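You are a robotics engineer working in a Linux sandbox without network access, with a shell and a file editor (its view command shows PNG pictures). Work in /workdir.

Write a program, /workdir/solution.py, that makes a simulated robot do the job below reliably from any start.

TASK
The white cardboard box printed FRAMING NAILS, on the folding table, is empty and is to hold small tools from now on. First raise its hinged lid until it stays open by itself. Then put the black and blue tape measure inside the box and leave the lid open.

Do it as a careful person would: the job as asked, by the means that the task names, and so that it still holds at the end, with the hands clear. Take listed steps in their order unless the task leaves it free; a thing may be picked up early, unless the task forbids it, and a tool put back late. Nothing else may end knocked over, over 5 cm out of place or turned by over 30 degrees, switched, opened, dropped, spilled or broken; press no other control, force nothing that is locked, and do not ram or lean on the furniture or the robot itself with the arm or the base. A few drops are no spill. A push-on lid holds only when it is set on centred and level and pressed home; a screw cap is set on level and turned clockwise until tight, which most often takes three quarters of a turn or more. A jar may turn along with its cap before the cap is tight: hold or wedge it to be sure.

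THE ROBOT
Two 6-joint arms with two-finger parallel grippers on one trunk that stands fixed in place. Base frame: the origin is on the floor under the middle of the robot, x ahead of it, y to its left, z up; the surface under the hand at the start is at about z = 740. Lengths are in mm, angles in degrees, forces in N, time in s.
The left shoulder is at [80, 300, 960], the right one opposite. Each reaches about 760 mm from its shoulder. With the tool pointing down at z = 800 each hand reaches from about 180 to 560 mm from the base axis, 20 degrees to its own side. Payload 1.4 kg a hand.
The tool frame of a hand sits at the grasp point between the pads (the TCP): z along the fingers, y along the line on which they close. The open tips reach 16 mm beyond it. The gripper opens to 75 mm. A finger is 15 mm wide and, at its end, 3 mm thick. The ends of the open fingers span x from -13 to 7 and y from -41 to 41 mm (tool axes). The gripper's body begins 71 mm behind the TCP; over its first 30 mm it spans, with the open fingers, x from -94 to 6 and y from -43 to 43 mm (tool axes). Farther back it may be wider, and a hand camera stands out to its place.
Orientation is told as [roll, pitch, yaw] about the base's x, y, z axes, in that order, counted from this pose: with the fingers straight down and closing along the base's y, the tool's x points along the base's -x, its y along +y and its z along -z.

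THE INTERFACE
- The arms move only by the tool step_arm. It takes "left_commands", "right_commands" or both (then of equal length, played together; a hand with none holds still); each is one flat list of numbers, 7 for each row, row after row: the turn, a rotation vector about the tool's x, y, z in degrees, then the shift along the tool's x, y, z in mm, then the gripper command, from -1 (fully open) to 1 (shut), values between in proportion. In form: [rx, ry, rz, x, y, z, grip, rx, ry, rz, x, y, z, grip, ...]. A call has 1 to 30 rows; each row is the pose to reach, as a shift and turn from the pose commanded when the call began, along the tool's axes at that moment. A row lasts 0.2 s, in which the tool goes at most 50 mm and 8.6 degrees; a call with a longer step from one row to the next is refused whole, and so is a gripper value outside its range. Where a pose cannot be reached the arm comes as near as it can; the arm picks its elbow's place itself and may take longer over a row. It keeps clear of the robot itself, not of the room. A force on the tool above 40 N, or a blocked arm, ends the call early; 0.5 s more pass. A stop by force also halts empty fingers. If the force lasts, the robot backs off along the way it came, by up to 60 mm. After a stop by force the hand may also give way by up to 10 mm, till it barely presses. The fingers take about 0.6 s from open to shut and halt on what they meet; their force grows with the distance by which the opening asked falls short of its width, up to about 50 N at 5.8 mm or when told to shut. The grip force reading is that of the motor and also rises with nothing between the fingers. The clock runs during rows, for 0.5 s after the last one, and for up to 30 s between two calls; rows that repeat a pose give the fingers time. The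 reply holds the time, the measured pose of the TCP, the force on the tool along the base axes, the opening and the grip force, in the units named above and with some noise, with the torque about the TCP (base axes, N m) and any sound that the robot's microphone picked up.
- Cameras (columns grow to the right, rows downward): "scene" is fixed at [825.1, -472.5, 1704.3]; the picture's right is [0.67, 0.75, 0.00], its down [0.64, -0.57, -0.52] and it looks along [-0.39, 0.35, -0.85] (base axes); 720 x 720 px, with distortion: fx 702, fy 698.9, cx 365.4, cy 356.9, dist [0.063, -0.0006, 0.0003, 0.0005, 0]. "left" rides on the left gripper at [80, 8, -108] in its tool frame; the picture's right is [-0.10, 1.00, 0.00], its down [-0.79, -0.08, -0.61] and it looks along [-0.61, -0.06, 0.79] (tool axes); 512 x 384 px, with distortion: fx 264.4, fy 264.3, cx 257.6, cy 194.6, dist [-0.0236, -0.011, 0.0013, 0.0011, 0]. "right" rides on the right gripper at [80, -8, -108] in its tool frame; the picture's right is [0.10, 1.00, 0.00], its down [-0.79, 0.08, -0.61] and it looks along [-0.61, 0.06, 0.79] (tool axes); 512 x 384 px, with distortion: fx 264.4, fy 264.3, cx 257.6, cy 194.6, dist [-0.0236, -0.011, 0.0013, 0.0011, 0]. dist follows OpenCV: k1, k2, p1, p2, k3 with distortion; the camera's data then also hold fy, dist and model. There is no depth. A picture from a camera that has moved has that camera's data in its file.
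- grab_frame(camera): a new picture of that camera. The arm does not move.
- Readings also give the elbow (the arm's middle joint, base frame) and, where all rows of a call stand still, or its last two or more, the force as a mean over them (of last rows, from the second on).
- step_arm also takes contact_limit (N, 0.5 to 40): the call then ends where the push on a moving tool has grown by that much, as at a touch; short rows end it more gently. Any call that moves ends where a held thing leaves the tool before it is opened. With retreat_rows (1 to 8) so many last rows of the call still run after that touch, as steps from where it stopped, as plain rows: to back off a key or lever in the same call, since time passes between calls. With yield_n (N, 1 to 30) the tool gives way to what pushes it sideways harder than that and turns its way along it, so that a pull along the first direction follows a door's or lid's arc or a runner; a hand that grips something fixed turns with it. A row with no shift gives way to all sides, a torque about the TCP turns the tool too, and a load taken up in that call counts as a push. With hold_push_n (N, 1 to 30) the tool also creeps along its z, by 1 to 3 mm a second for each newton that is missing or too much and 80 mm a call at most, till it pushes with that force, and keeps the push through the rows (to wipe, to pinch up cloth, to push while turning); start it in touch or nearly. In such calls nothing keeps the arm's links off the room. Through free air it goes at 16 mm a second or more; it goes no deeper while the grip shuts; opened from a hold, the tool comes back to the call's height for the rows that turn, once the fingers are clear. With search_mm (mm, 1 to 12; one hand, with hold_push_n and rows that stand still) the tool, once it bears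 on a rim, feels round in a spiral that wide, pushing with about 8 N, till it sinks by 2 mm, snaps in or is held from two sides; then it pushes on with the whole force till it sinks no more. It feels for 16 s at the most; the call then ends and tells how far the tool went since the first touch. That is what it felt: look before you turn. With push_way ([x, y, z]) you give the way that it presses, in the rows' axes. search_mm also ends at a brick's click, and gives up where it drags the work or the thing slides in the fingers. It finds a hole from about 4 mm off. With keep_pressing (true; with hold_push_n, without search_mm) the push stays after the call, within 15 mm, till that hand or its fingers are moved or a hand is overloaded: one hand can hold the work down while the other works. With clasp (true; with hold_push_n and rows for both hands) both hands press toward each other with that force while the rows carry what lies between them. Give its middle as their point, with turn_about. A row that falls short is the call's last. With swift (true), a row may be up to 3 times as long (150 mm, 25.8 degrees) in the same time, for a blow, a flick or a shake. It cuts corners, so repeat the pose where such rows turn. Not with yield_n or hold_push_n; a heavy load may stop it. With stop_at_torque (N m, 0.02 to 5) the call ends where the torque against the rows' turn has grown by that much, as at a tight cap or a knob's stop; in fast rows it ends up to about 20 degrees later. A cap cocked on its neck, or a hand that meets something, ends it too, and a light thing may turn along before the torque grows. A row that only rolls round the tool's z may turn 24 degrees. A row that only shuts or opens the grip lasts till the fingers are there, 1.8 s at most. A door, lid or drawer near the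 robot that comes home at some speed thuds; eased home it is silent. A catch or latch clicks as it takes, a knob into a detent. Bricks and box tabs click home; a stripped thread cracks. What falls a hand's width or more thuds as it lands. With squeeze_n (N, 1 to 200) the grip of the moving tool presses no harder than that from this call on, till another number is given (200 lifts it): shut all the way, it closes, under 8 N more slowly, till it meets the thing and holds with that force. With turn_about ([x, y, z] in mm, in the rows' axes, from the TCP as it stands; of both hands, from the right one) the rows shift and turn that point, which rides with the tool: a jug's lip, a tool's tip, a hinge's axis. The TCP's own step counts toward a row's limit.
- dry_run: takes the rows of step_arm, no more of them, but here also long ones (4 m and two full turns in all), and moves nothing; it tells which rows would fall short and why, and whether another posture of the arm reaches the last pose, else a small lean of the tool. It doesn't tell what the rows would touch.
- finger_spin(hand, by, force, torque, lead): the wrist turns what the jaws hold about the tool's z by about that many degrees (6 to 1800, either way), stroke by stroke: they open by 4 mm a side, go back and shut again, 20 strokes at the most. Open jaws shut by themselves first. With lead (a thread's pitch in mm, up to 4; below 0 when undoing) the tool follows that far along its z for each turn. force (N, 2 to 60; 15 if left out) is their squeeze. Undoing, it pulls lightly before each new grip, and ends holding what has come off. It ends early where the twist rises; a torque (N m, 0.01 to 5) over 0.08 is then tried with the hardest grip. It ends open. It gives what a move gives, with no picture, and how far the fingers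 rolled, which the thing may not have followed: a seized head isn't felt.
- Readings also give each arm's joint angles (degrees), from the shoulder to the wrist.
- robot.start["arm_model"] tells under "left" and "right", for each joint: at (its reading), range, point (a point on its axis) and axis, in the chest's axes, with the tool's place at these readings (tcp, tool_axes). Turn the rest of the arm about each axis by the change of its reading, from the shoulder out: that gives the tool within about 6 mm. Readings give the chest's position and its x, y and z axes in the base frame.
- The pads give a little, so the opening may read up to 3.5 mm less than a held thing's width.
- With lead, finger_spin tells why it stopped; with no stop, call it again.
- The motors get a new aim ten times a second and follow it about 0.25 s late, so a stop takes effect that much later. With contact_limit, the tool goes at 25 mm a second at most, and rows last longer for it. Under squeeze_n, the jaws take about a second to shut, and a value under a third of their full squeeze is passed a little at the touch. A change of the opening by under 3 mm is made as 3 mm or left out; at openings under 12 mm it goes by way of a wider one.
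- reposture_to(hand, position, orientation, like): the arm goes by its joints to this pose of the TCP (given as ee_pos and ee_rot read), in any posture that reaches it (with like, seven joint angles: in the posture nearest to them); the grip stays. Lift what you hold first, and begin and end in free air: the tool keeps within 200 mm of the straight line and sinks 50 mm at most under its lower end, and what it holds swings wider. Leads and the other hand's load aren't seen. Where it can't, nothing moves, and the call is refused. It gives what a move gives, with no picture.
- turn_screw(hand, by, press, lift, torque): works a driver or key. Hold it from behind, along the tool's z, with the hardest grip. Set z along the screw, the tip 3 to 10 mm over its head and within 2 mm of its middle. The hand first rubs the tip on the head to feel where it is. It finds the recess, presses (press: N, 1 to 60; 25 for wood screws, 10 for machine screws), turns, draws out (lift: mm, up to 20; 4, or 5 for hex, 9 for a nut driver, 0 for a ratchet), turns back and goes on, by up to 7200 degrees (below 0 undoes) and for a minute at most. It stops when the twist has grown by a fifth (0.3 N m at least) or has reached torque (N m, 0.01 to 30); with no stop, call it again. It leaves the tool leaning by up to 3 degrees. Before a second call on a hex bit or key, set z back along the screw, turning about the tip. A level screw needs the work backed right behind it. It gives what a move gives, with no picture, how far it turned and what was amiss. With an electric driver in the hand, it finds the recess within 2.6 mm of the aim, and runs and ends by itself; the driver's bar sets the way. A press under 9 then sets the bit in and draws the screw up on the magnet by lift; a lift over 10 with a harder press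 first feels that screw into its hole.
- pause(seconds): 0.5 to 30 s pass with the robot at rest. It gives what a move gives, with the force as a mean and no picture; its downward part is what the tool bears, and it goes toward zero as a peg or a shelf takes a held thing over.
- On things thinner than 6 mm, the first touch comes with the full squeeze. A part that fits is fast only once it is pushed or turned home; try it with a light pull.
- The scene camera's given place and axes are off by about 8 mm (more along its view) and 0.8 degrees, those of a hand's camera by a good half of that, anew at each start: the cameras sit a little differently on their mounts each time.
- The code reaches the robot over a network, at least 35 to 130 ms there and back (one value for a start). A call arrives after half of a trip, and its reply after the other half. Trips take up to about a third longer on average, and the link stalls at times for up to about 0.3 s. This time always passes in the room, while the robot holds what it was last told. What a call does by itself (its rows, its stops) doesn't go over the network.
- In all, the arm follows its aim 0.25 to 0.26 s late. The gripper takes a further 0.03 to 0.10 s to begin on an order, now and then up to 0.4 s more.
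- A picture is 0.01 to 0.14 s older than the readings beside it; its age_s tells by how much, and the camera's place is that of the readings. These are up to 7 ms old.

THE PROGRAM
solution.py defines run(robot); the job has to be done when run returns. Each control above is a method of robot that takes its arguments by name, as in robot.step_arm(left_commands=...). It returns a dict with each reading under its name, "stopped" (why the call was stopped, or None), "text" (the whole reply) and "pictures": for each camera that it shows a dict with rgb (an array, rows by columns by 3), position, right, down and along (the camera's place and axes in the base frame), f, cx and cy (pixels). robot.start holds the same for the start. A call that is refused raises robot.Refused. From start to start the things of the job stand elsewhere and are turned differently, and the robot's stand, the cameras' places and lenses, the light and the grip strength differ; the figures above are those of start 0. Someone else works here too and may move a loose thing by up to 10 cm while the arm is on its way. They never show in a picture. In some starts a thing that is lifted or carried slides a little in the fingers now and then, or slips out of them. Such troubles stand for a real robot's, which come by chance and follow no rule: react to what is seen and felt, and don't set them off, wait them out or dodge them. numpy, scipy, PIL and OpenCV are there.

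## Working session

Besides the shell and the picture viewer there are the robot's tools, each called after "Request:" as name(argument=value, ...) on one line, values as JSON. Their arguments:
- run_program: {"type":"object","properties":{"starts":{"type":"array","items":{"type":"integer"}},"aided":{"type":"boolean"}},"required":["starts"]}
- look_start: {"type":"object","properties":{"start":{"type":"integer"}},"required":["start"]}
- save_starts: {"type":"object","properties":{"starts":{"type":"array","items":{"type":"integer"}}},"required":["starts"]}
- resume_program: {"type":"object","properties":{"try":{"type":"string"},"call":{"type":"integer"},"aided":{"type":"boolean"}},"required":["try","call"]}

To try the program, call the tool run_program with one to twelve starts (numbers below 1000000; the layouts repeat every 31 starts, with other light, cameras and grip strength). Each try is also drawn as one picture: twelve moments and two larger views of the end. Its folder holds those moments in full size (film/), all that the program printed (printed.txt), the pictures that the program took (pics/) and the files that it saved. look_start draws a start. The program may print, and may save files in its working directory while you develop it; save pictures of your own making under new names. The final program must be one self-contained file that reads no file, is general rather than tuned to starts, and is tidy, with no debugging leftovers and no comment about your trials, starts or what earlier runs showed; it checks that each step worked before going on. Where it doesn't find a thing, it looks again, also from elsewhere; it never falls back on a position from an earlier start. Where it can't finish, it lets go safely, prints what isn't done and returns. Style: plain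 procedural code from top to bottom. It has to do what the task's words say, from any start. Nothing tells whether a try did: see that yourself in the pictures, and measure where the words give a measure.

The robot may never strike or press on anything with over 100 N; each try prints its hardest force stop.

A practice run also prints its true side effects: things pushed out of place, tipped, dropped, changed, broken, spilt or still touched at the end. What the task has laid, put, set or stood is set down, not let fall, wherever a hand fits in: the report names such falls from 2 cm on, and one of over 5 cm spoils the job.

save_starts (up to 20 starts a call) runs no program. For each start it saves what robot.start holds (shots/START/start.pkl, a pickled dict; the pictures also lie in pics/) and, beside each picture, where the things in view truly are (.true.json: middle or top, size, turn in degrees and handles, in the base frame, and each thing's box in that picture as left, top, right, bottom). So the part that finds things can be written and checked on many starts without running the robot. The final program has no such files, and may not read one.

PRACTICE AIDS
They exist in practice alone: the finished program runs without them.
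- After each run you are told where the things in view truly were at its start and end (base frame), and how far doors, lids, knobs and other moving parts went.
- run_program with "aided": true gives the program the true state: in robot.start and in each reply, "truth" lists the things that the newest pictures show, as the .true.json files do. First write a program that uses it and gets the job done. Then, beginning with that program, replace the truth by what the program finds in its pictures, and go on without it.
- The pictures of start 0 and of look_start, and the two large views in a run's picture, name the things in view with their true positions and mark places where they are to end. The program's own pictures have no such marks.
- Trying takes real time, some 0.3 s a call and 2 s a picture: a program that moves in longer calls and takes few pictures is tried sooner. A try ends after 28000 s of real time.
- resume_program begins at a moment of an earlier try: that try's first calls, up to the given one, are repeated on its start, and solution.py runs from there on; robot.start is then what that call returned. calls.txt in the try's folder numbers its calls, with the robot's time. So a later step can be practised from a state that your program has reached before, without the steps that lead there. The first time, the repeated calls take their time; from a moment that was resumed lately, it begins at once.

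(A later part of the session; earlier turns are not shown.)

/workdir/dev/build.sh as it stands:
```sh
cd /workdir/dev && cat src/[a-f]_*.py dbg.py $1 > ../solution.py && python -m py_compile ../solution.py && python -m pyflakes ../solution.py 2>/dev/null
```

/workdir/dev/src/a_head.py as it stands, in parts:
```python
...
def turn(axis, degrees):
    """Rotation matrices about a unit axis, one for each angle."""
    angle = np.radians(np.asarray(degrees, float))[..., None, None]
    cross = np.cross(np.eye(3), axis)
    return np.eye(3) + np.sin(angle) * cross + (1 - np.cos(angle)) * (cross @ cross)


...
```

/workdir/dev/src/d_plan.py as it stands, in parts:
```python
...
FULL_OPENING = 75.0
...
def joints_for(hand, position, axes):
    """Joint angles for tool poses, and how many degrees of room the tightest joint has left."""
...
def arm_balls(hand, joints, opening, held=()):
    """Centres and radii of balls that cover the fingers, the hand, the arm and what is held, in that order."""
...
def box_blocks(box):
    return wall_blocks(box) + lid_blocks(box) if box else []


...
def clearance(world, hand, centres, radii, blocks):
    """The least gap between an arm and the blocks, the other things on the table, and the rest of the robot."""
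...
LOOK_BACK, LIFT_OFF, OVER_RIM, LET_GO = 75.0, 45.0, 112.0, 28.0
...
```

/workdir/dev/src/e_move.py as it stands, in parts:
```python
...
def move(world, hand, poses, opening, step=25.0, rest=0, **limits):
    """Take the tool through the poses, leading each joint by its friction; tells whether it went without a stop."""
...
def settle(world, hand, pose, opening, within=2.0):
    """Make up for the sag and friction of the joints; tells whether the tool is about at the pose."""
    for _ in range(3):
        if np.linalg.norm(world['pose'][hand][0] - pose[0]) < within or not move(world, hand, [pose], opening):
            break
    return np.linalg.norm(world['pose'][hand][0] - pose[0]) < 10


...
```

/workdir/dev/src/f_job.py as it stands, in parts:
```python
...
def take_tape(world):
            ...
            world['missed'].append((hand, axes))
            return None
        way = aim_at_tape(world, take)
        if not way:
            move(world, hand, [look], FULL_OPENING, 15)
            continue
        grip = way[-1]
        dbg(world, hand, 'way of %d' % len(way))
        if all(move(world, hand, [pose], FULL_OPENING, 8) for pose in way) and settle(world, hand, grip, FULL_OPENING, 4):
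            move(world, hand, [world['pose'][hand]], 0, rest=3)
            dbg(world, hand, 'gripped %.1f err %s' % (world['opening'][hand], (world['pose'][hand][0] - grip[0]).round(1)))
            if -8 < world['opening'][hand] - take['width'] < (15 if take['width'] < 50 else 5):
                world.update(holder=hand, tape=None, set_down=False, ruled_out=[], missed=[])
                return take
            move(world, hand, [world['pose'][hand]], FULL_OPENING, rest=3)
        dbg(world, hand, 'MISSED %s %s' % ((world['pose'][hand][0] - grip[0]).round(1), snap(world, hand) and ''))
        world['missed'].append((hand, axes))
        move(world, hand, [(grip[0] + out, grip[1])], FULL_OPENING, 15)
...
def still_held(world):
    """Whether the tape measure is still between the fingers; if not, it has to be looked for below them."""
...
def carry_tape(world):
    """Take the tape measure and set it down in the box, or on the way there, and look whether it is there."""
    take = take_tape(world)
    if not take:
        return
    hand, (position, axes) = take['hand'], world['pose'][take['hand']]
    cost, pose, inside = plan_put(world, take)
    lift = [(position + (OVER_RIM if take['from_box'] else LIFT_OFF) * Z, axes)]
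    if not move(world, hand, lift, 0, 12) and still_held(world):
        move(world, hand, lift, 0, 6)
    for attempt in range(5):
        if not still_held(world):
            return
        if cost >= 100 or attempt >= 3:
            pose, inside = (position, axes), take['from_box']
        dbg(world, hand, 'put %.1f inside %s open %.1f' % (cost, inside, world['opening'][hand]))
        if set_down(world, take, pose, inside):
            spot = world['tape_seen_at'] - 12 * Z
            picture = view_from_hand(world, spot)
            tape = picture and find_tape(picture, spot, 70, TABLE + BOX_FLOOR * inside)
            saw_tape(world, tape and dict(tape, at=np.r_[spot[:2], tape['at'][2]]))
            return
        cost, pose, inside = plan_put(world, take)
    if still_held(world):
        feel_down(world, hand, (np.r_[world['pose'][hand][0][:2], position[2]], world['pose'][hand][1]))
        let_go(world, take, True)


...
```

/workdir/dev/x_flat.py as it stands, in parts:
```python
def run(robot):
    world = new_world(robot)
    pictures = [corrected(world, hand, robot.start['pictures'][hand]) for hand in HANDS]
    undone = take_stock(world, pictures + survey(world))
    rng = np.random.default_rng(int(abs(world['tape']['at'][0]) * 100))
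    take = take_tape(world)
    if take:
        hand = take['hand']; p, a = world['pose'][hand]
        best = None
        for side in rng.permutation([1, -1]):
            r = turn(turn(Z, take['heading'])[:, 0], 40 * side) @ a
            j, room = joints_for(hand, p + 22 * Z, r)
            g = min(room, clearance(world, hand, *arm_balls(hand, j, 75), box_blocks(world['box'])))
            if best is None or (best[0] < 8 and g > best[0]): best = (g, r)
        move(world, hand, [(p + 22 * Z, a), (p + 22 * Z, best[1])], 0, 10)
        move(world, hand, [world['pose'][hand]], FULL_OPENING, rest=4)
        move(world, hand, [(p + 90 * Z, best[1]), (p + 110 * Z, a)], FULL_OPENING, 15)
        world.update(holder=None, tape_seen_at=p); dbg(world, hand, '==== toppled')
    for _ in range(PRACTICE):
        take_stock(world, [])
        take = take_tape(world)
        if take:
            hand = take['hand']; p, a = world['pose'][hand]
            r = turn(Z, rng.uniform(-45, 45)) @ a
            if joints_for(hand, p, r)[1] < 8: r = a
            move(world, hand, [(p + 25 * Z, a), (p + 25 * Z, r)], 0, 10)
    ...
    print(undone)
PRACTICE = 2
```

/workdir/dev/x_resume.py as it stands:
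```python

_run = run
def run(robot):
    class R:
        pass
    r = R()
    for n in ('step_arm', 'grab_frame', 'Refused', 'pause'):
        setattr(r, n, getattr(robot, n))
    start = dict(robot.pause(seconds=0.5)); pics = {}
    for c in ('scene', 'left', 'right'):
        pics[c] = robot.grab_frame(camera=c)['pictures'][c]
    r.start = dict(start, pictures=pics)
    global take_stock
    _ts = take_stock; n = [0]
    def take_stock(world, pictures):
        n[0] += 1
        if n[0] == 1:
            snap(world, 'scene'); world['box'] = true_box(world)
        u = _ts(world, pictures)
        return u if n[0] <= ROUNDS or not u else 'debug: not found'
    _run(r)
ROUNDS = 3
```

```bash
cd /workdir/runs; for s in 406 409; do echo "#### $s"; grep -v " down \| box \| stay " 031_start$s/log.txt | cut -c1-150; done; grep -A2 toppled 031_start40[0138]/log.txt | grep -o "tape \[.*"
```

```text
#### 406
  0.0 tape err [-1.  6.  1.] 2 w30 score 1.09
  0.0 right take 2.8 heading 76 tilt 8 lean 0 inside True
  0.0 tape err [  4. -26.   7.] 1 w30 score 1.15
  0.0 tape err [  5. -25.   4.] -2 w30 score 1.45
  0.0 right way of 1
 30.5 right gripped 32.1 err [0.6 0.8 2.7] | tape [240.0, 89.0, 773.0] 73.0 1
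 38.0 right ==== toppled | tape [260.0, 75.0, 756.0] 76.0 90
 38.0 tape err [-3.  6. -1.] 0 w68 score 1.57
 38.0 right take 3.2 heading 76 tilt 22 lean 0 inside True
 38.0 tape err [  3. -18.  -8.] 0 w68 score 2.49
 38.0 tape err [  7. -11.  -7.] -2 w68 score 1.80 | tape [277.0, 14.0, 756.0] 75.0 90
 57.8 right take 8.6 heading 73 tilt 8 lean 0 inside False
 57.8 tape err [  1. -20.   1.] -2 w68 score 2.54
 57.8 tape err [  2. -18.  -1.] -2 w68 score 2.44
 57.8 tape err [  3. -14.  -4.] -4 w68 score 2.37
 57.8 right way of 5
 73.8 right gripped 67.5 err [0.7 0.1 2.9] | tape [270.0, 16.0, 756.0] 75.0 90
 84.4 right let go | tape [268.0, 17.0, 756.0] 89.0 90
 84.4 tape err [-3.  4. -1.] 1 w68 score 1.81
 84.4 right take 6.5 heading 90 tilt 22 lean 0 inside True
 84.4 tape err [  1. -19.  -4.] -2 w68 score 2.54
 84.4 tape err [  3. -13.  -9.] -1 w68 score 2.33
 84.4 tape err [  4. -14.  -5.] -4 w68 score 2.16
 84.4 right way of 5
117.0 right gripped 68.0 err [ 1.  -0.5 -0.9] | tape [260.0, 18.0, 756.0] 90.0 90
127.5 right let go | tape [259.0, 19.0, 756.0] 120.0 90
129.9 real ====
129.9 tape err [-3.  6. -1.] -3 w68 score 1.99
129.9 left take 14.1 heading -63 tilt 0 lean 0 inside False
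129.9 tape err [ 3.  6. -0.] 2 w68 score 2.53
129.9 tape err [4. 7. 2.] 2 w68 score 2.47
129.9 tape err [4. 7. 3.] -2 w68 score 2.38
129.9 left way of 5
161.6 left gripped 66.9 err [ 1.8 -1.8  2.7] | tape [256.0, 17.0, 756.0] 121.0 90
163.6 left put 13.8 inside False open 66.9 | tape [253.0, 21.0, 792.0] 121.0 90
176.3 left let go | tape [275.0, -3.0, 756.0] 77.0 90
176.3 tape err [ 5.  2. -0.] -4 w68 score 2.06
176.3 tape err [-3.  4. -1.] 1 w68 score 1.68
176.3 right lid plan 3.2 [ 0.9 39.1 24.9 29.2  1.2]
176.3 right lettering 81 off [ 5.  2. -6.] skew 4.7
176.3 tape err [ 3.  6. -1.] 2 w68 score 1.69
176.3 right take 9.3 heading 79 tilt 8 lean 0 inside True
176.3 tape err [  3. -21.  -1.] -4 w68 score 2.65
176.3 tape err [  4. -17.  -4.] -0 w68 score 2.36
176.3 tape err [  4. -15.  -3.] -0 w68 score 2.34
176.3 right way of 5
238.4 right gripped 67.1 err [-0.5  0.4  0.8] | tape [280.0, -4.0, 756.0] 76.0 90
240.3 right put 6.3 inside True open 67.1 | tape [277.0, -9.0, 792.0] 76.0 90
263.6 right let go | tape [446.0, -213.0, 759.0] 89.0 90
263.6 tape err [ 1. -8. -6.] -0 w68 score 2.43
263.6 end None
#### 409
  0.0 tape err [ 2. 10.  1.] -0 w30 score 1.44
  0.0 right take 4.1 heading 48 tilt 38 lean 0 inside True
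  0.0 tape err [-3. -3. 12.] 6 w30 score 1.38
  0.0 tape err [-0. -6. 13.] -4 w30 score 1.23
  0.0 right way of 1
 32.0 right gripped 31.6 err [ 0.2  2.4 -0. ] | tape [390.0, 203.0, 773.0] 44.0 0
 39.6 right ==== toppled | tape [393.0, 182.0, 756.0] 46.0 90
 39.6 tape err [-0. 10. -1.] -1 w68 score 2.03
 39.6 right take 7.1 heading 45 tilt 30 lean 0 inside True
 39.6 tape err [-2.  2.  7.] 7 w68 score 2.42
 39.6 tape err [1. 0. 7.] 2 w68 score 2.42
 39.6 tape err [-1. -3.  8.] 4 w68 score 2.22
 39.6 right way of 5
 71.0 right gripped 67.0 err [0.9 0.6 1.4] | tape [390.0, 185.0, 756.0] 46.0 90
 73.5 right STOP stopped in row 2 (right hand): the force on the tool changed by as much as was asked; the commanded pose now lies on the row's line, 
 79.3 right let go | tape [389.0, 188.0, 756.0] 47.0 90
 79.3 tape err [ 0. 10. -1.] -2 w68 score 2.06
 79.3 right take 7.3 heading 46 tilt 30 lean 0 inside True
 79.3 tape err [-4. -1.  9.] 4 w68 score 2.39
 79.3 tape err [-2. -2.  8.] 1 w68 score 2.45
 79.3 tape err [-0. -3.  8.] 2 w68 score 2.16
 79.3 right way of 5
113.6 right gripped 67.0 err [-1.2 -0.9 -2.1] | tape [386.0, 191.0, 756.0] 47.0 90
115.9 right STOP stopped in row 2 (right hand): the force on the tool changed by as much as was asked; the commanded pose now lies on the row's line, 
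122.7 right let go | tape [386.0, 193.0, 756.0] 47.0 90
125.0 real ====
125.0 tape err [ 0. 10. -1.] -0 w68 score 2.04
125.0 right lid plan 4.1 [ 0.3 13.8 17.1 20.6  1.2]
125.0 right lettering 70 off [ 1. -8.  2.] skew 4.4
125.0 tape err [ 1.  2. -1.] -0 w68 score 2.00
125.0 right take 7.0 heading 46 tilt 30 lean 0 inside True
125.0 tape err [-1.  2.  5.] 0 w68 score 2.01
125.0 tape err [-2. -0.  8.] 0 w68 score 1.76
125.0 tape err [1. 0. 5.] -0 w68 score 1.56
125.0 right way of 5
186.9 right gripped 67.5 err [0.7 0.3 0.2] | tape [383.0, 197.0, 756.0] 48.0 90
189.5 right put 5.0 inside True open 67.5 | tape [373.0, 186.0, 773.0] 48.0 89
211.4 right let go
211.4 tape err [ 2. -1.  5.] 6 w68 score 2.42
211.4 end None
tape [412.0, 128.0, 773.0] 29.0 1
tape [450.0, 201.0, 773.0] -16.0 1
tape [432.0, 112.0, 773.0] 176.0 1
tape [451.0, 112.0, 773.0] -20.0 1
```

```bash
cd /workdir/dev; python - <<'E'
s=open('x_flat.py').read()
a=s.index("        best = None"); b=s.index("        world.update(holder=None, tape_seen_at=p)")
s=s[:a]+'''        side = turn(Z, take['heading'])[:, 1] * rng.choice([1, -1])
        move(world, hand, [world['pose'][hand]], FULL_OPENING, rest=3)
        move(world, hand, [(p + 26 * Z, a)], FULL_OPENING, 8)
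        move(world, hand, [(p + 28 * Z + 45 * side, a), (p + 45 * Z + 65 * side, a), (p + 110 * Z + 65 * side, a)], FULL_OPENING, 8)
'''+s[b:]
open('x_flat.py','w').write(s)
E
sh build.sh x_resume.py
```

```text
(no output)
```

Request:
resume_program(try="028_start408", call=33, aided=true)

```text
start 408: the program ran to its end; ended at 221 s after 89 calls; force stops 0; side effects: none; picture: runs/032_start408/film.png
truly, at the start (base frame, mm): framing nail box lid middle [373.0, -247.0, 826.0], turned to -0.0 degrees (shut 0.0, open 125.0); tape measure middle [448.0, 91.0, 773.0], turned -37.0 degrees; framing nail box middle [374.0, -246.0, 782.0], turned -24.0 degrees; battery charger middle [375.0, 470.0, 779.0], turned 98.0 degrees; hammer middle [565.0, 120.0, 756.0], turned 94.0 degrees; battery pack middle [539.0, 503.0, 766.0], turned 110.0 degrees; blue water beaker middle [675.0, 140.0, 870.0], turned 90.0 degrees; ear defenders middle [690.0, 450.0, 781.0], turned 170.0 degrees; black tool case lid middle [618.0, -655.0, 933.0], turned to -0.0 degrees (shut 0.0, open 115.0); black tool case middle [615.0, -655.0, 832.0], turned 87.0 degrees
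truly, at the end (base frame, mm): framing nail box lid middle [424.0, -136.0, 896.0], turned to 118.7 degrees (shut 0.0, open 125.0); tape measure middle [422.0, 95.0, 756.0], turned -13.0 degrees; framing nail box middle [374.0, -246.0, 782.0], turned -24.0 degrees; black tool case lid middle [618.0, -655.0, 933.0], turned to -0.0 degrees (shut 0.0, open 115.0)
truly, parts that move: framing nail box lid turns from 0 (shut) to 125 (open) degrees: -0 at the start, -0 to 118.7 on the way, 118.7 at the end; black tool case lid turns from 0 (shut) to 115 (open) degrees: -0 at the start, -0 to -0 on the way, -0 at the end
Not done: debug: not found.
```

```bash
cd /workdir/dev; grep -v " down \| box \| stay " ../runs/032_start408/log.txt | cut -c1-150; sh build.sh x_flat.py
```

```text
  0.0 tape err [-26. -11.  -1.] -0 w68 score 2.82
  0.0 left take 6.1 heading -45 tilt 8 lean 0 inside False
  0.0 tape err [  6. -22.  17.] -0 w68 score 2.05
  0.0 tape err [  8. -21.   9.] -2 w68 score 2.33
  0.0 tape err [  6. -21.   5.] -2 w68 score 2.23
  0.0 left way of 5
108.3 left gripped 67.2 err [ 1.9 -0.3  1. ] | tape [480.0, 136.0, 756.0] -43.0 90
110.5 left put 6.0 inside False open 67.2 | tape [477.0, 137.0, 782.0] -43.0 90
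122.9 left let go | tape [418.0, 94.0, 756.0] -12.0 90
122.9 tape err [  2. -25.  17.] -2 w68 score 2.34
122.9 tape err [-28. -12.  -1.] -0 w68 score 2.61
122.9 right take 2.4 heading -12 tilt 22 lean 0 inside True
122.9 tape err [-4.  2.  4.] 0 w68 score 1.71
122.9 tape err [-2.  0.  5.] 5 w68 score 2.33
122.9 tape err [-1. -1.  3.] 7 w68 score 2.22
122.9 right way of 5
159.2 right gripped 66.8 err [-0.3 -0.9  0.2] | tape [418.0, 98.0, 756.0] -10.0 90
161.5 right put 2.0 inside True open 66.8 | tape [412.0, 93.0, 779.0] -10.0 92
163.7 right STOP stopped in row 4 (right hand): the held thing left the tool; the commanded pose is now the measured one | tape [460.0, 94.0, 756.0] -
165.7 right LOST
165.7 tape err [-26. -12.  -1.] -0 w68 score 2.75
165.7 left take 6.1 heading -35 tilt 8 lean 0 inside False
165.7 tape err [  5. -27.  16.] -3 w68 score 2.25
165.7 tape err [  5. -27.   9.] -2 w68 score 2.46
165.7 tape err [  1. -25.  10.] -3 w68 score 2.46
165.7 left way of 5
196.3 left gripped 66.5 err [1.1 0.8 1.2] | tape [457.0, 89.0, 756.0] -34.0 90
198.6 left put 6.0 inside False open 66.5 | tape [456.0, 90.0, 787.0] -34.0 90
209.9 left let go | tape [422.0, 95.0, 756.0] -13.0 90
209.9 tape err [ -1. -25.  18.] -2 w68 score 2.31
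209.9 tape err [-28. -12.  -1.] -0 w68 score 2.60
209.9 end debug: not found
```

Request:
run_program(starts=[400,401,402,403,404,405,407,410], aided=true)

```text
start 400: the program ran to its end; ended at 194 s after 91 calls; force stops 0; side effects: none; picture: runs/033_start400/film.png
truly, at the start (base frame, mm): framing nail box lid middle [466.0, -146.0, 826.0], turned to -0.0 degrees (shut 0.0, open 125.0); tape measure middle [435.0, 98.0, 773.0], turned 33.0 degrees; framing nail box middle [466.0, -148.0, 782.0], turned -170.0 degrees; hammer middle [565.0, 220.0, 756.0], turned 94.0 degrees; blue water beaker middle [675.0, 240.0, 870.0], turned 90.0 degrees; battery charger middle [375.0, 570.0, 779.0], turned 98.0 degrees; black tool case lid middle [618.0, -555.0, 933.0], turned to -0.0 degrees (shut 0.0, open 115.0); black tool case middle [615.0, -555.0, 832.0], turned 87.0 degrees; battery pack middle [539.0, 603.0, 766.0], turned 110.0 degrees; ear defenders middle [690.0, 550.0, 781.0], turned 170.0 degrees
truly, at the end (base frame, mm): framing nail box lid middle [489.0, -273.0, 897.0], turned to 117.7 degrees (shut 0.0, open 125.0); tape measure middle [447.0, -171.0, 776.0], turned -74.0 degrees; framing nail box inside top [469.0, -156.0, 743.0], turned -170.0 degrees; black tool case lid middle [618.0, -555.0, 933.0], turned to -0.0 degrees (shut 0.0, open 115.0); black tool case middle [615.0, -555.0, 832.0], turned 87.0 degrees
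truly, parts that move: framing nail box lid turns from 0 (shut) to 125 (open) degrees: -0 at the start, -0 to 117.7 on the way, 117.7 at the end; black tool case lid turns from 0 (shut) to 115 (open) degrees: -0 at the start, -0 to -0 on the way, -0 at the end; long lag screw tub lid turns from 0 (shut) to 115 (open) degrees: -0 at the start, -0 to -0 on the way, -0 at the end; short lag screw tub lid turns from 0 (shut) to 115 (open) degrees: -0 at the start, -0 to -0 on the way, -0 at the end
None

start 401: the program ran to its end; ended at 191 s after 91 calls; force stops 0; side effects: none; picture: runs/033_start401/film.png
truly, at the start (base frame, mm): framing nail box lid middle [408.0, -176.0, 826.0], turned to -0.0 degrees (shut 0.0, open 125.0); tape measure middle [440.0, 182.0, 773.0], turned -10.0 degrees; framing nail box middle [410.0, -176.0, 782.0], turned -93.0 degrees; hammer middle [565.0, 220.0, 756.0], turned 94.0 degrees; blue water beaker middle [675.0, 240.0, 870.0], turned 90.0 degrees; battery charger middle [375.0, 570.0, 779.0], turned 98.0 degrees; black tool case lid middle [618.0, -555.0, 933.0], turned to -0.0 degrees (shut 0.0, open 115.0); black tool case middle [615.0, -555.0, 832.0], turned 87.0 degrees; battery pack middle [539.0, 603.0, 766.0], turned 110.0 degrees; ear defenders middle [690.0, 550.0, 781.0], turned 170.0 degrees; spirit level middle [750.0, -550.0, 854.0], turned 91.0 degrees
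truly, at the end (base frame, mm): framing nail box lid middle [533.0, -181.0, 896.0], turned to 118.2 degrees (shut 0.0, open 125.0); tape measure middle [421.0, -120.0, 776.0], turned -64.0 degrees; framing nail box inside top [414.0, -176.0, 743.0], turned -93.0 degrees; black tool case lid middle [618.0, -555.0, 933.0], turned to -0.0 degrees (shut 0.0, open 115.0); framing nail box middle [414.0, -176.0, 782.0], turned -93.0 degrees; black tool case middle [615.0, -555.0, 832.0], turned 87.0 degrees
truly, parts that move: framing nail box lid turns from 0 (shut) to 125 (open) degrees: -0 at the start, -0 to 118.2 on the way, 118.2 at the end; black tool case lid turns from 0 (shut) to 115 (open) degrees: -0 at the start, -0 to -0 on the way, -0 at the end; short lag screw tub lid turns from 0 (shut) to 115 (open) degrees: -0 at the start, -0 to -0 on the way, -0 at the end; long lag screw tub lid turns from 0 (shut) to 115 (open) degrees: -0 at the start, -0 to -0 on the way, -0 at the end
None

start 402: the program ran to its end; ended at 199 s after 92 calls; force stops 0; side effects: none; picture: runs/033_start402/film.png
truly, at the start (base frame, mm): framing nail box lid middle [519.0, -174.0, 826.0], turned to -0.0 degrees (shut 0.0, open 125.0); tape measure middle [355.0, 162.0, 773.0], turned -106.0 degrees; hammer middle [515.0, 170.0, 756.0], turned 94.0 degrees; framing nail box middle [521.0, -174.0, 782.0], turned -92.0 degrees; blue water beaker middle [625.0, 190.0, 870.0], turned 90.0 degrees; battery charger middle [325.0, 520.0, 779.0], turned 98.0 degrees; battery pack middle [489.0, 553.0, 766.0], turned 110.0 degrees; black tool case lid middle [568.0, -605.0, 933.0], turned to -0.0 degrees (shut 0.0, open 115.0); black tool case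 middle [565.0, -605.0, 832.0], turned 87.0 degrees; ear defenders middle [640.0, 500.0, 781.0], turned 170.0 degrees; spirit level middle [700.0, -600.0, 854.0], turned 91.0 degrees; two-inch lag screw middle [790.0, -92.0, 831.0], turned 2.0 degrees
truly, at the end (base frame, mm): framing nail box lid middle [645.0, -178.0, 896.0], turned to 118.8 degrees (shut 0.0, open 125.0); tape measure middle [533.0, -190.0, 776.0], turned 179.0 degrees; framing nail box inside top [524.0, -173.0, 743.0], turned -92.0 degrees; battery charger middle [325.0, 520.0, 779.0], turned 98.0 degrees; black tool case lid middle [568.0, -605.0, 933.0], turned to -0.0 degrees (shut 0.0, open 115.0); battery pack middle [489.0, 553.0, 766.0], turned 110.0 degrees; black tool case middle [565.0, -605.0, 832.0], turned 87.0 degrees; hammer middle [515.0, 170.0, 756.0], turned 94.0 degrees
truly, parts that move: framing nail box lid turns from 0 (shut) to 125 (open) degrees: -0 at the start, -0 to 118.8 on the way, 118.8 at the end; black tool case lid turns from 0 (shut) to 115 (open) degrees: -0 at the start, -0 to -0 on the way, -0 at the end; short lag screw tub lid turns from 0 (shut) to 115 (open) degrees: -0 at the start, -0 to -0 on the way, -0 at the end; long lag screw tub lid turns from 0 (shut) to 115 (open) degrees: -0 at the start, -0 to -0 on the way, -0 at the end
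None

start 403: the program ran to its end; ended at 192 s after 94 calls; force stops 0; side effects: none; picture: runs/033_start403/film.png
truly, at the start (base frame, mm): framing nail box lid middle [573.0, -246.0, 826.0], turned to -0.0 degrees (shut 0.0, open 125.0); tape measure middle [433.0, 71.0, 773.0], turned -180.0 degrees; battery charger middle [375.0, 470.0, 779.0], turned 98.0 degrees; framing nail box middle [572.0, -245.0, 782.0], turned 24.0 degrees; hammer middle [565.0, 120.0, 756.0], turned 94.0 degrees; battery pack middle [539.0, 503.0, 766.0], turned 110.0 degrees; blue water beaker middle [675.0, 140.0, 870.0], turned 90.0 degrees; ear defenders middle [690.0, 450.0, 781.0], turned 170.0 degrees; black tool case lid middle [618.0, -655.0, 933.0], turned to -0.0 degrees (shut 0.0, open 115.0); black tool case middle [615.0, -655.0, 832.0], turned 87.0 degrees
truly, at the end (base frame, mm): framing nail box lid middle [522.0, -134.0, 895.0], turned to 119.6 degrees (shut 0.0, open 125.0); tape measure middle [557.0, -254.0, 776.0], turned -180.0 degrees; battery charger middle [375.0, 470.0, 779.0], turned 98.0 degrees; battery pack middle [539.0, 503.0, 766.0], turned 110.0 degrees; black tool case lid middle [618.0, -655.0, 933.0], turned to -0.0 degrees (shut 0.0, open 115.0)
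truly, parts that move: framing nail box lid turns from 0 (shut) to 125 (open) degrees: -0 at the start, -0 to 119.6 on the way, 119.6 at the end; black tool case lid turns from 0 (shut) to 115 (open) degrees: -0 at the start, -0 to -0 on the way, -0 at the end; short lag screw tub lid turns from 0 (shut) to 115 (open) degrees: -0 at the start, -0 to -0 on the way, -0 at the end; long lag screw tub lid turns from 0 (shut) to 115 (open) degrees: -0 at the start, -0 to -0 on the way, -0 at the end
None

start 404: the program ran to its end; ended at 239 s after 104 calls; force stops 0; side effects: none; picture: runs/033_start404/film.png
truly, at the start (base frame, mm): framing nail box lid middle [624.0, -176.0, 826.0], turned to -0.0 degrees (shut 0.0, open 125.0); tape measure middle [378.0, 191.0, 773.0], turned -2.0 degrees; hammer middle [565.0, 170.0, 756.0], turned 94.0 degrees; battery charger middle [375.0, 520.0, 779.0], turned 98.0 degrees; framing nail box middle [625.0, -175.0, 782.0], turned -65.0 degrees; blue water beaker middle [675.0, 190.0, 870.0], turned 90.0 degrees; battery pack middle [539.0, 553.0, 766.0], turned 110.0 degrees; black tool case lid middle [618.0, -605.0, 933.0], turned to -0.0 degrees (shut 0.0, open 115.0); black tool case middle [615.0, -605.0, 832.0], turned 87.0 degrees; ear defenders middle [690.0, 500.0, 781.0], turned 170.0 degrees
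truly, at the end (base frame, mm): framing nail box lid middle [735.0, -123.0, 896.0], turned to 118.4 degrees (shut 0.0, open 125.0); tape measure middle [635.0, -177.0, 776.0], turned 30.0 degrees; battery charger middle [375.0, 520.0, 779.0], turned 98.0 degrees; black tool case lid middle [618.0, -605.0, 933.0], turned to -0.0 degrees (shut 0.0, open 115.0); battery pack middle [539.0, 553.0, 766.0], turned 110.0 degrees
truly, parts that move: framing nail box lid turns from 0 (shut) to 125 (open) degrees: -0 at the start, -0 to 118.4 on the way, 118.4 at the end; black tool case lid turns from 0 (shut) to 115 (open) degrees: -0 at the start, -0 to -0 on the way, -0 at the end; short lag screw tub lid turns from 0 (shut) to 115 (open) degrees: -0 at the start, -0 to -0 on the way, -0 at the end; long lag screw tub lid turns from 0 (shut) to 115 (open) degrees: -0 at the start, -0 to -0 on the way, -0 at the end
None

start 405: the program ran to its end; ended at 193 s after 98 calls; force stops 0; side effects: none; picture: runs/033_start405/film.png
truly, at the start (base frame, mm): framing nail box lid middle [463.0, -206.0, 826.0], turned to -0.0 degrees (shut 0.0, open 125.0); tape measure middle [447.0, 116.0, 773.0], turned -150.0 degrees; framing nail box middle [465.0, -206.0, 782.0], turned -81.0 degrees; hammer middle [565.0, 170.0, 756.0], turned 94.0 degrees; battery charger middle [375.0, 520.0, 779.0], turned 98.0 degrees; blue water beaker middle [675.0, 190.0, 870.0], turned 90.0 degrees; battery pack middle [539.0, 553.0, 766.0], turned 110.0 degrees; black tool case lid middle [618.0, -605.0, 933.0], turned to -0.0 degrees (shut 0.0, open 115.0); black tool case middle [615.0, -605.0, 832.0], turned 87.0 degrees; ear defenders middle [690.0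, 500.0, 781.0], turned 170.0 degrees
truly, at the end (base frame, mm): framing nail box lid middle [585.0, -188.0, 896.0], turned to 118.7 degrees (shut 0.0, open 125.0); tape measure middle [494.0, -222.0, 776.0], turned 177.0 degrees; framing nail box inside top [466.0, -207.0, 743.0], turned -81.0 degrees; battery charger middle [375.0, 520.0, 779.0], turned 98.0 degrees; black tool case lid middle [618.0, -605.0, 933.0], turned to -0.0 degrees (shut 0.0, open 115.0); battery pack middle [539.0, 553.0, 766.0], turned 110.0 degrees
truly, parts that move: framing nail box lid turns from 0 (shut) to 125 (open) degrees: -0 at the start, -0 to 118.7 on the way, 118.7 at the end; black tool case lid turns from 0 (shut) to 115 (open) degrees: -0 at the start, -0 to -0 on the way, -0 at the end; short lag screw tub lid turns from 0 (shut) to 115 (open) degrees: -0 at the start, -0 to -0 on the way, -0 at the end; long lag screw tub lid turns from 0 (shut) to 115 (open) degrees: -0 at the start, -0 to -0 on the way, -0 at the end
None

start 407: the program ran to its end; ended at 203 s after 97 calls; force stops 0; side effects: none; picture: runs/033_start407/film.png
truly, at the start (base frame, mm): framing nail box lid middle [605.0, -224.0, 826.0], turned to -0.0 degrees (shut 0.0, open 125.0); tape measure middle [397.0, 203.0, 773.0], turned -154.0 degrees; hammer middle [565.0, 170.0, 756.0], turned 94.0 degrees; battery charger middle [375.0, 520.0, 779.0], turned 98.0 degrees; framing nail box middle [606.0, -223.0, 782.0], turned -56.0 degrees; blue water beaker middle [675.0, 190.0, 870.0], turned 90.0 degrees; battery pack middle [539.0, 553.0, 766.0], turned 110.0 degrees; black tool case lid middle [618.0, -605.0, 933.0], turned to -0.0 degrees (shut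 0.0, open 115.0); black tool case middle [615.0, -605.0, 832.0], turned 87.0 degrees; ear defenders middle [690.0, 500.0, 781.0], turned 170.0 degrees
truly, at the end (base frame, mm): framing nail box lid middle [711.0, -155.0, 897.0], turned to 116.5 degrees (shut 0.0, open 125.0); tape measure middle [609.0, -202.0, 776.0], turned -150.0 degrees; framing nail box inside top [613.0, -220.0, 743.0], turned -56.0 degrees; battery charger middle [375.0, 520.0, 779.0], turned 98.0 degrees; battery pack middle [539.0, 553.0, 766.0], turned 110.0 degrees; black tool case lid middle [618.0, -605.0, 933.0], turned to -0.0 degrees (shut 0.0, open 115.0)
truly, parts that move: framing nail box lid turns from 0 (shut) to 125 (open) degrees: -0 at the start, -0 to 116.5 on the way, 116.5 at the end; black tool case lid turns from 0 (shut) to 115 (open) degrees: -0 at the start, -0 to -0 on the way, -0 at the end; short lag screw tub lid turns from 0 (shut) to 115 (open) degrees: -0 at the start, -0 to -0 on the way, -0 at the end; long lag screw tub lid turns from 0 (shut) to 115 (open) degrees: -0 at the start, -0 to -0 on the way, -0 at the end
None

start 410: the program ran to its end; ended at 214 s after 105 calls; force stops 0; side effects: none; picture: runs/033_start410/film.png
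truly, at the start (base frame, mm): framing nail box lid middle [470.0, -195.0, 826.0], turned to -0.0 degrees (shut 0.0, open 125.0); tape measure middle [406.0, 123.0, 773.0], turned -95.0 degrees; framing nail box middle [470.0, -197.0, 782.0], turned -176.0 degrees; hammer middle [515.0, 120.0, 756.0], turned 94.0 degrees; battery charger middle [325.0, 470.0, 779.0], turned 98.0 degrees; battery pack middle [489.0, 503.0, 766.0], turned 110.0 degrees; blue water beaker middle [625.0, 140.0, 870.0], turned 90.0 degrees; ear defenders middle [640.0, 450.0, 781.0], turned 170.0 degrees; black tool case lid middle [568.0, -655.0, 933.0], turned to -0.0 degrees (shut 0.0, open 115.0); black tool case middle [565.0, -655.0, 832.0], turned 87.0 degrees; two-inch lag screw middle [790.0, -142.0, 831.0], turned 2.0 degrees; three-inch lag screw middle [776.0, -101.0, 750.0], turned 96.0 degrees; two-inch lag screw middle [793.0, -85.0, 831.0], turned 4.0 degrees
truly, at the end (base frame, mm): framing nail box lid middle [479.0, -320.0, 895.0], turned to 119.7 degrees (shut 0.0, open 125.0); tape measure middle [465.0, -202.0, 776.0], turned 107.0 degrees; framing nail box inside top [470.0, -199.0, 743.0], turned -176.0 degrees; battery charger middle [325.0, 470.0, 779.0], turned 98.0 degrees; battery pack middle [489.0, 503.0, 766.0], turned 110.0 degrees; black tool case lid middle [568.0, -655.0, 933.0], turned to -0.0 degrees (shut 0.0, open 115.0); black tool case middle [565.0, -655.0, 832.0], turned 87.0 degrees; framing nail box middle [470.0, -199.0, 782.0], turned -176.0 degrees
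truly, parts that move: framing nail box lid turns from 0 (shut) to 125 (open) degrees: -0 at the start, -0 to 119.7 on the way, 119.7 at the end; black tool case lid turns from 0 (shut) to 115 (open) degrees: -0 at the start, -0 to -0 on the way, -0 at the end; short lag screw tub lid turns from 0 (shut) to 115 (open) degrees: -0 at the start, -0 to -0 on the way, -0 at the end; long lag screw tub lid turns from 0 (shut) to 115 (open) degrees: -0 at the start, -0 to -0 on the way, -0 at the end
None
```

```bash
cd /workdir/dev; python - <<'E'
s=open('x_flat.py').read()
a=s.index("        side = turn(Z"); b=s.index("        world.update(holder=None, tape_seen_at=p)")
s=s[:a]+'''        best = None
        for side in rng.permutation([1, -1]):
            r = turn(turn(Z, take['heading'])[:, 0], 60 * side) @ a
            j, room = joints_for(hand, p + 28 * Z, r)
            g = min(room, clearance(world, hand, *arm_balls(hand, j, 75), box_blocks(world['box'])))
            if best is None or (best[0] < 3 and g > best[0]): best = (g, r)
        r = best[1]
        move(world, hand, [(p + 35 * Z, a), (p + 35 * Z, r)], 0, 10)
        move(world, hand, [world['pose'][hand]], FULL_OPENING, rest=4)
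        move(world, hand, [(p + 35 * Z - 45 * r[:, 2], r), (p + 100 * Z - 45 * r[:, 2], r), (p + 120 * Z, a)], FULL_OPENING, 15)
'''+s[b:]
s=s.replace("PRACTICE = 2","PRACTICE = 1")
open('x_flat.py','w').write(s)
p='src/f_job.py'; s=open(p).read()
s=s.replace('''    lift = [(position + (OVER_RIM if take['from_box'] else LIFT_OFF) * Z, axes)]
    if not move(world, hand, lift, 0, 12) and still_held(world):
        move(world, hand, lift, 0, 6)
''','''    lifted = (position + (OVER_RIM if take['from_box'] else LIFT_OFF) * Z, axes)
    move(world, hand, [lifted], 0, 12)
    if still_held(world):
        settle(world, hand, lifted, 0, 8)
''')
s=s.replace('''        if all(move(world, hand, [pose], FULL_OPENING, 8) for pose in way) and settle(world, hand, grip, FULL_OPENING, 4):
''','''        arrived = all(move(world, hand, [pose], FULL_OPENING, 8) for pose in way)
        if arrived and settle(world, hand, grip, FULL_OPENING, 4):
''')
open(p,'w').write(s)
E
sh build.sh x_flat.py
```

```text
(no output)
```

Request:
run_program(starts=[400,401,402,403,404,405,407,410], aided=true)

```text
start 400: the program ran to its end; ended at 160 s after 73 calls; force stops 0; side effects: none; picture: runs/034_start400/film.png
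truly, at the start (base frame, mm): framing nail box lid middle [466.0, -146.0, 826.0], turned to -0.0 degrees (shut 0.0, open 125.0); tape measure middle [435.0, 98.0, 773.0], turned 33.0 degrees; framing nail box middle [466.0, -148.0, 782.0], turned -170.0 degrees; hammer middle [565.0, 220.0, 756.0], turned 94.0 degrees; blue water beaker middle [675.0, 240.0, 870.0], turned 90.0 degrees; battery charger middle [375.0, 570.0, 779.0], turned 98.0 degrees; black tool case lid middle [618.0, -555.0, 933.0], turned to -0.0 degrees (shut 0.0, open 115.0); black tool case middle [615.0, -555.0, 832.0], turned 87.0 degrees; battery pack middle [539.0, 603.0, 766.0], turned 110.0 degrees; ear defenders middle [690.0, 550.0, 781.0], turned 170.0 degrees
truly, at the end (base frame, mm): framing nail box lid middle [489.0, -275.0, 896.0], turned to 118.8 degrees (shut 0.0, open 125.0); tape measure middle [448.0, -170.0, 776.0], turned -74.0 degrees; framing nail box inside top [469.0, -156.0, 743.0], turned -170.0 degrees; black tool case lid middle [618.0, -555.0, 933.0], turned to -0.0 degrees (shut 0.0, open 115.0); black tool case middle [615.0, -555.0, 832.0], turned 87.0 degrees
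truly, parts that move: framing nail box lid turns from 0 (shut) to 125 (open) degrees: -0 at the start, -0 to 118.8 on the way, 118.8 at the end; black tool case lid turns from 0 (shut) to 115 (open) degrees: -0 at the start, -0 to -0 on the way, -0 at the end; long lag screw tub lid turns from 0 (shut) to 115 (open) degrees: -0 at the start, -0 to -0 on the way, -0 at the end; short lag screw tub lid turns from 0 (shut) to 115 (open) degrees: -0 at the start, -0 to -0 on the way, -0 at the end
None

start 401: the program ran to its end; ended at 161 s after 75 calls; force stops 0; side effects: none; picture: runs/034_start401/film.png
truly, at the start (base frame, mm): framing nail box lid middle [408.0, -176.0, 826.0], turned to -0.0 degrees (shut 0.0, open 125.0); tape measure middle [440.0, 182.0, 773.0], turned -10.0 degrees; framing nail box middle [410.0, -176.0, 782.0], turned -93.0 degrees; hammer middle [565.0, 220.0, 756.0], turned 94.0 degrees; blue water beaker middle [675.0, 240.0, 870.0], turned 90.0 degrees; battery charger middle [375.0, 570.0, 779.0], turned 98.0 degrees; black tool case lid middle [618.0, -555.0, 933.0], turned to -0.0 degrees (shut 0.0, open 115.0); black tool case middle [615.0, -555.0, 832.0], turned 87.0 degrees; battery pack middle [539.0, 603.0, 766.0], turned 110.0 degrees; ear defenders middle [690.0, 550.0, 781.0], turned 170.0 degrees; spirit level middle [750.0, -550.0, 854.0], turned 91.0 degrees
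truly, at the end (base frame, mm): framing nail box lid middle [535.0, -181.0, 897.0], turned to 117.7 degrees (shut 0.0, open 125.0); tape measure middle [422.0, -120.0, 776.0], turned -63.0 degrees; framing nail box inside top [416.0, -176.0, 743.0], turned -93.0 degrees; black tool case lid middle [618.0, -555.0, 933.0], turned to -0.0 degrees (shut 0.0, open 115.0); framing nail box middle [416.0, -176.0, 782.0], turned -93.0 degrees; black tool case middle [615.0, -555.0, 832.0], turned 87.0 degrees
truly, parts that move: framing nail box lid turns from 0 (shut) to 125 (open) degrees: -0 at the start, -0 to 117.7 on the way, 117.7 at the end; black tool case lid turns from 0 (shut) to 115 (open) degrees: -0 at the start, -0 to -0 on the way, -0 at the end; short lag screw tub lid turns from 0 (shut) to 115 (open) degrees: -0 at the start, -0 to -0 on the way, -0 at the end; long lag screw tub lid turns from 0 (shut) to 115 (open) degrees: -0 at the start, -0 to -0 on the way, -0 at the end
None

start 402: the program ran to its end; ended at 245 s after 120 calls; force stops 0; side effects: none; picture: runs/034_start402/film.png
truly, at the start (base frame, mm): framing nail box lid middle [519.0, -174.0, 826.0], turned to -0.0 degrees (shut 0.0, open 125.0); tape measure middle [355.0, 162.0, 773.0], turned -106.0 degrees; hammer middle [515.0, 170.0, 756.0], turned 94.0 degrees; framing nail box middle [521.0, -174.0, 782.0], turned -92.0 degrees; blue water beaker middle [625.0, 190.0, 870.0], turned 90.0 degrees; battery charger middle [325.0, 520.0, 779.0], turned 98.0 degrees; battery pack middle [489.0, 553.0, 766.0], turned 110.0 degrees; black tool case lid middle [568.0, -605.0, 933.0], turned to -0.0 degrees (shut 0.0, open 115.0); black tool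 case middle [565.0, -605.0, 832.0], turned 87.0 degrees; ear defenders middle [640.0, 500.0, 781.0], turned 170.0 degrees; spirit level middle [700.0, -600.0, 854.0], turned 91.0 degrees; two-inch lag screw middle [790.0, -92.0, 831.0], turned 2.0 degrees
truly, at the end (base frame, mm): framing nail box lid middle [644.0, -178.0, 896.0], turned to 118.7 degrees (shut 0.0, open 125.0); tape measure middle [532.0, -148.0, 759.0], turned -180.0 degrees; framing nail box inside top [524.0, -173.0, 743.0], turned -93.0 degrees; battery charger middle [325.0, 520.0, 779.0], turned 98.0 degrees; black tool case lid middle [568.0, -605.0, 933.0], turned to -0.0 degrees (shut 0.0, open 115.0); battery pack middle [489.0, 553.0, 766.0], turned 110.0 degrees; black tool case middle [565.0, -605.0, 832.0], turned 87.0 degrees; hammer middle [515.0, 170.0, 756.0], turned 94.0 degrees
truly, parts that move: framing nail box lid turns from 0 (shut) to 125 (open) degrees: -0 at the start, -0 to 118.7 on the way, 118.7 at the end; black tool case lid turns from 0 (shut) to 115 (open) degrees: -0 at the start, -0 to -0 on the way, -0 at the end; short lag screw tub lid turns from 0 (shut) to 115 (open) degrees: -0 at the start, -0 to -0 on the way, -0 at the end; long lag screw tub lid turns from 0 (shut) to 115 (open) degrees: -0 at the start, -0 to -0 on the way, -0 at the end
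None

start 403: the program ran to its end; ended at 162 s after 77 calls; force stops 0; side effects: none; picture: runs/034_start403/film.png
truly, at the start (base frame, mm): framing nail box lid middle [573.0, -246.0, 826.0], turned to -0.0 degrees (shut 0.0, open 125.0); tape measure middle [433.0, 71.0, 773.0], turned -180.0 degrees; battery charger middle [375.0, 470.0, 779.0], turned 98.0 degrees; framing nail box middle [572.0, -245.0, 782.0], turned 24.0 degrees; hammer middle [565.0, 120.0, 756.0], turned 94.0 degrees; battery pack middle [539.0, 503.0, 766.0], turned 110.0 degrees; blue water beaker middle [675.0, 140.0, 870.0], turned 90.0 degrees; ear defenders middle [690.0, 450.0, 781.0], turned 170.0 degrees; black tool case lid middle [618.0, -655.0, 933.0], turned to -0.0 degrees (shut 0.0, open 115.0); black tool case middle [615.0, -655.0, 832.0], turned 87.0 degrees
truly, at the end (base frame, mm): framing nail box lid middle [523.0, -134.0, 895.0], turned to 119.4 degrees (shut 0.0, open 125.0); tape measure middle [553.0, -254.0, 776.0], turned 179.0 degrees; battery charger middle [375.0, 470.0, 779.0], turned 98.0 degrees; battery pack middle [539.0, 503.0, 766.0], turned 110.0 degrees; black tool case lid middle [618.0, -655.0, 933.0], turned to -0.0 degrees (shut 0.0, open 115.0)
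truly, parts that move: framing nail box lid turns from 0 (shut) to 125 (open) degrees: -0 at the start, -0 to 119.4 on the way, 119.4 at the end; black tool case lid turns from 0 (shut) to 115 (open) degrees: -0 at the start, -0 to -0 on the way, -0 at the end; short lag screw tub lid turns from 0 (shut) to 115 (open) degrees: -0 at the start, -0 to -0 on the way, -0 at the end; long lag screw tub lid turns from 0 (shut) to 115 (open) degrees: -0 at the start, -0 to -0 on the way, -0 at the end
None

start 404: the program ran to its end; ended at 191 s after 90 calls; force stops 0; side effects: none; picture: runs/034_start404/film.png
truly, at the start (base frame, mm): framing nail box lid middle [624.0, -176.0, 826.0], turned to -0.0 degrees (shut 0.0, open 125.0); tape measure middle [378.0, 191.0, 773.0], turned -2.0 degrees; hammer middle [565.0, 170.0, 756.0], turned 94.0 degrees; battery charger middle [375.0, 520.0, 779.0], turned 98.0 degrees; framing nail box middle [625.0, -175.0, 782.0], turned -65.0 degrees; blue water beaker middle [675.0, 190.0, 870.0], turned 90.0 degrees; battery pack middle [539.0, 553.0, 766.0], turned 110.0 degrees; black tool case lid middle [618.0, -605.0, 933.0], turned to -0.0 degrees (shut 0.0, open 115.0); black tool case middle [615.0, -605.0, 832.0], turned 87.0 degrees; ear defenders middle [690.0, 500.0, 781.0], turned 170.0 degrees
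truly, at the end (base frame, mm): framing nail box lid middle [737.0, -122.0, 896.0], turned to 118.7 degrees (shut 0.0, open 125.0); tape measure middle [632.0, -156.0, 776.0], turned 29.0 degrees; battery charger middle [375.0, 520.0, 779.0], turned 98.0 degrees; black tool case lid middle [618.0, -605.0, 933.0], turned to -0.0 degrees (shut 0.0, open 115.0)
truly, parts that move: framing nail box lid turns from 0 (shut) to 125 (open) degrees: -0 at the start, -0 to 118.7 on the way, 118.7 at the end; black tool case lid turns from 0 (shut) to 115 (open) degrees: -0 at the start, -0 to -0 on the way, -0 at the end; short lag screw tub lid turns from 0 (shut) to 115 (open) degrees: -0 at the start, -0 to -0 on the way, -0 at the end; long lag screw tub lid turns from 0 (shut) to 115 (open) degrees: -0 at the start, -0 to -0 on the way, -0 at the end
None

start 405: the program ran to its end; ended at 165 s after 85 calls; force stops 0; side effects: none; picture: runs/034_start405/film.png
truly, at the start (base frame, mm): framing nail box lid middle [463.0, -206.0, 826.0], turned to -0.0 degrees (shut 0.0, open 125.0); tape measure middle [447.0, 116.0, 773.0], turned -150.0 degrees; framing nail box middle [465.0, -206.0, 782.0], turned -81.0 degrees; hammer middle [565.0, 170.0, 756.0], turned 94.0 degrees; battery charger middle [375.0, 520.0, 779.0], turned 98.0 degrees; blue water beaker middle [675.0, 190.0, 870.0], turned 90.0 degrees; battery pack middle [539.0, 553.0, 766.0], turned 110.0 degrees; black tool case lid middle [618.0, -605.0, 933.0], turned to -0.0 degrees (shut 0.0, open 115.0); black tool case middle [615.0, -605.0, 832.0], turned 87.0 degrees; ear defenders middle [690.0, 500.0, 781.0], turned 170.0 degrees
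truly, at the end (base frame, mm): framing nail box lid middle [584.0, -188.0, 897.0], turned to 117.5 degrees (shut 0.0, open 125.0); tape measure middle [486.0, -202.0, 776.0], turned 177.0 degrees; framing nail box inside top [467.0, -207.0, 743.0], turned -81.0 degrees; battery charger middle [375.0, 520.0, 779.0], turned 98.0 degrees; black tool case lid middle [618.0, -605.0, 933.0], turned to -0.0 degrees (shut 0.0, open 115.0); battery pack middle [539.0, 553.0, 766.0], turned 110.0 degrees
truly, parts that move: framing nail box lid turns from 0 (shut) to 125 (open) degrees: -0 at the start, -0 to 117.5 on the way, 117.5 at the end; black tool case lid turns from 0 (shut) to 115 (open) degrees: -0 at the start, -0 to -0 on the way, -0 at the end; short lag screw tub lid turns from 0 (shut) to 115 (open) degrees: -0 at the start, -0 to -0 on the way, -0 at the end; long lag screw tub lid turns from 0 (shut) to 115 (open) degrees: -0 at the start, -0 to -0 on the way, -0 at the end
None

start 407: the program ran to its end; ended at 172 s after 80 calls; force stops 0; side effects: none; picture: runs/034_start407/film.png
truly, at the start (base frame, mm): framing nail box lid middle [605.0, -224.0, 826.0], turned to -0.0 degrees (shut 0.0, open 125.0); tape measure middle [397.0, 203.0, 773.0], turned -154.0 degrees; hammer middle [565.0, 170.0, 756.0], turned 94.0 degrees; battery charger middle [375.0, 520.0, 779.0], turned 98.0 degrees; framing nail box middle [606.0, -223.0, 782.0], turned -56.0 degrees; blue water beaker middle [675.0, 190.0, 870.0], turned 90.0 degrees; battery pack middle [539.0, 553.0, 766.0], turned 110.0 degrees; black tool case lid middle [618.0, -605.0, 933.0], turned to -0.0 degrees (shut 0.0, open 115.0); black tool case middle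 [615.0, -605.0, 832.0], turned 87.0 degrees; ear defenders middle [690.0, 500.0, 781.0], turned 170.0 degrees
truly, at the end (base frame, mm): framing nail box lid middle [711.0, -155.0, 898.0], turned to 115.9 degrees (shut 0.0, open 125.0); tape measure middle [609.0, -202.0, 776.0], turned -151.0 degrees; framing nail box inside top [614.0, -219.0, 743.0], turned -57.0 degrees; battery charger middle [375.0, 520.0, 779.0], turned 98.0 degrees; battery pack middle [539.0, 553.0, 766.0], turned 110.0 degrees; black tool case lid middle [618.0, -605.0, 933.0], turned to -0.0 degrees (shut 0.0, open 115.0)
truly, parts that move: framing nail box lid turns from 0 (shut) to 125 (open) degrees: -0 at the start, -0 to 115.9 on the way, 115.9 at the end; black tool case lid turns from 0 (shut) to 115 (open) degrees: -0 at the start, -0 to -0 on the way, -0 at the end; short lag screw tub lid turns from 0 (shut) to 115 (open) degrees: -0 at the start, -0 to -0 on the way, -0 at the end; long lag screw tub lid turns from 0 (shut) to 115 (open) degrees: -0 at the start, -0 to -0 on the way, -0 at the end
None

start 410: the program ran to its end; ended at 178 s after 82 calls; force stops 0; side effects: none; picture: runs/034_start410/film.png
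truly, at the start (base frame, mm): framing nail box lid middle [470.0, -195.0, 826.0], turned to -0.0 degrees (shut 0.0, open 125.0); tape measure middle [406.0, 123.0, 773.0], turned -95.0 degrees; framing nail box middle [470.0, -197.0, 782.0], turned -176.0 degrees; hammer middle [515.0, 120.0, 756.0], turned 94.0 degrees; battery charger middle [325.0, 470.0, 779.0], turned 98.0 degrees; battery pack middle [489.0, 503.0, 766.0], turned 110.0 degrees; blue water beaker middle [625.0, 140.0, 870.0], turned 90.0 degrees; ear defenders middle [640.0, 450.0, 781.0], turned 170.0 degrees; black tool case lid middle [568.0, -655.0, 933.0], turned to -0.0 degrees (shut 0.0, open 115.0); black tool case middle [565.0, -655.0, 832.0], turned 87.0 degrees; two-inch lag screw middle [790.0, -142.0, 831.0], turned 2.0 degrees; three-inch lag screw middle [776.0, -101.0, 750.0], turned 96.0 degrees; two-inch lag screw middle [793.0, -85.0, 831.0], turned 4.0 degrees
truly, at the end (base frame, mm): framing nail box lid middle [479.0, -319.0, 896.0], turned to 119.3 degrees (shut 0.0, open 125.0); tape measure middle [466.0, -205.0, 776.0], turned 106.0 degrees; framing nail box inside top [470.0, -198.0, 743.0], turned -176.0 degrees; battery charger middle [325.0, 470.0, 779.0], turned 98.0 degrees; battery pack middle [489.0, 503.0, 766.0], turned 110.0 degrees; black tool case lid middle [568.0, -655.0, 933.0], turned to -0.0 degrees (shut 0.0, open 115.0); black tool case middle [565.0, -655.0, 832.0], turned 87.0 degrees; framing nail box middle [470.0, -198.0, 782.0], turned -176.0 degrees
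truly, parts that move: framing nail box lid turns from 0 (shut) to 125 (open) degrees: -0 at the start, -0 to 119.3 on the way, 119.3 at the end; black tool case lid turns from 0 (shut) to 115 (open) degrees: -0 at the start, -0 to -0 on the way, -0 at the end; short lag screw tub lid turns from 0 (shut) to 115 (open) degrees: -0 at the start, -0 to -0 on the way, -0 at the end; long lag screw tub lid turns from 0 (shut) to 115 (open) degrees: -0 at the start, -0 to -0 on the way, -0 at the end
None
```

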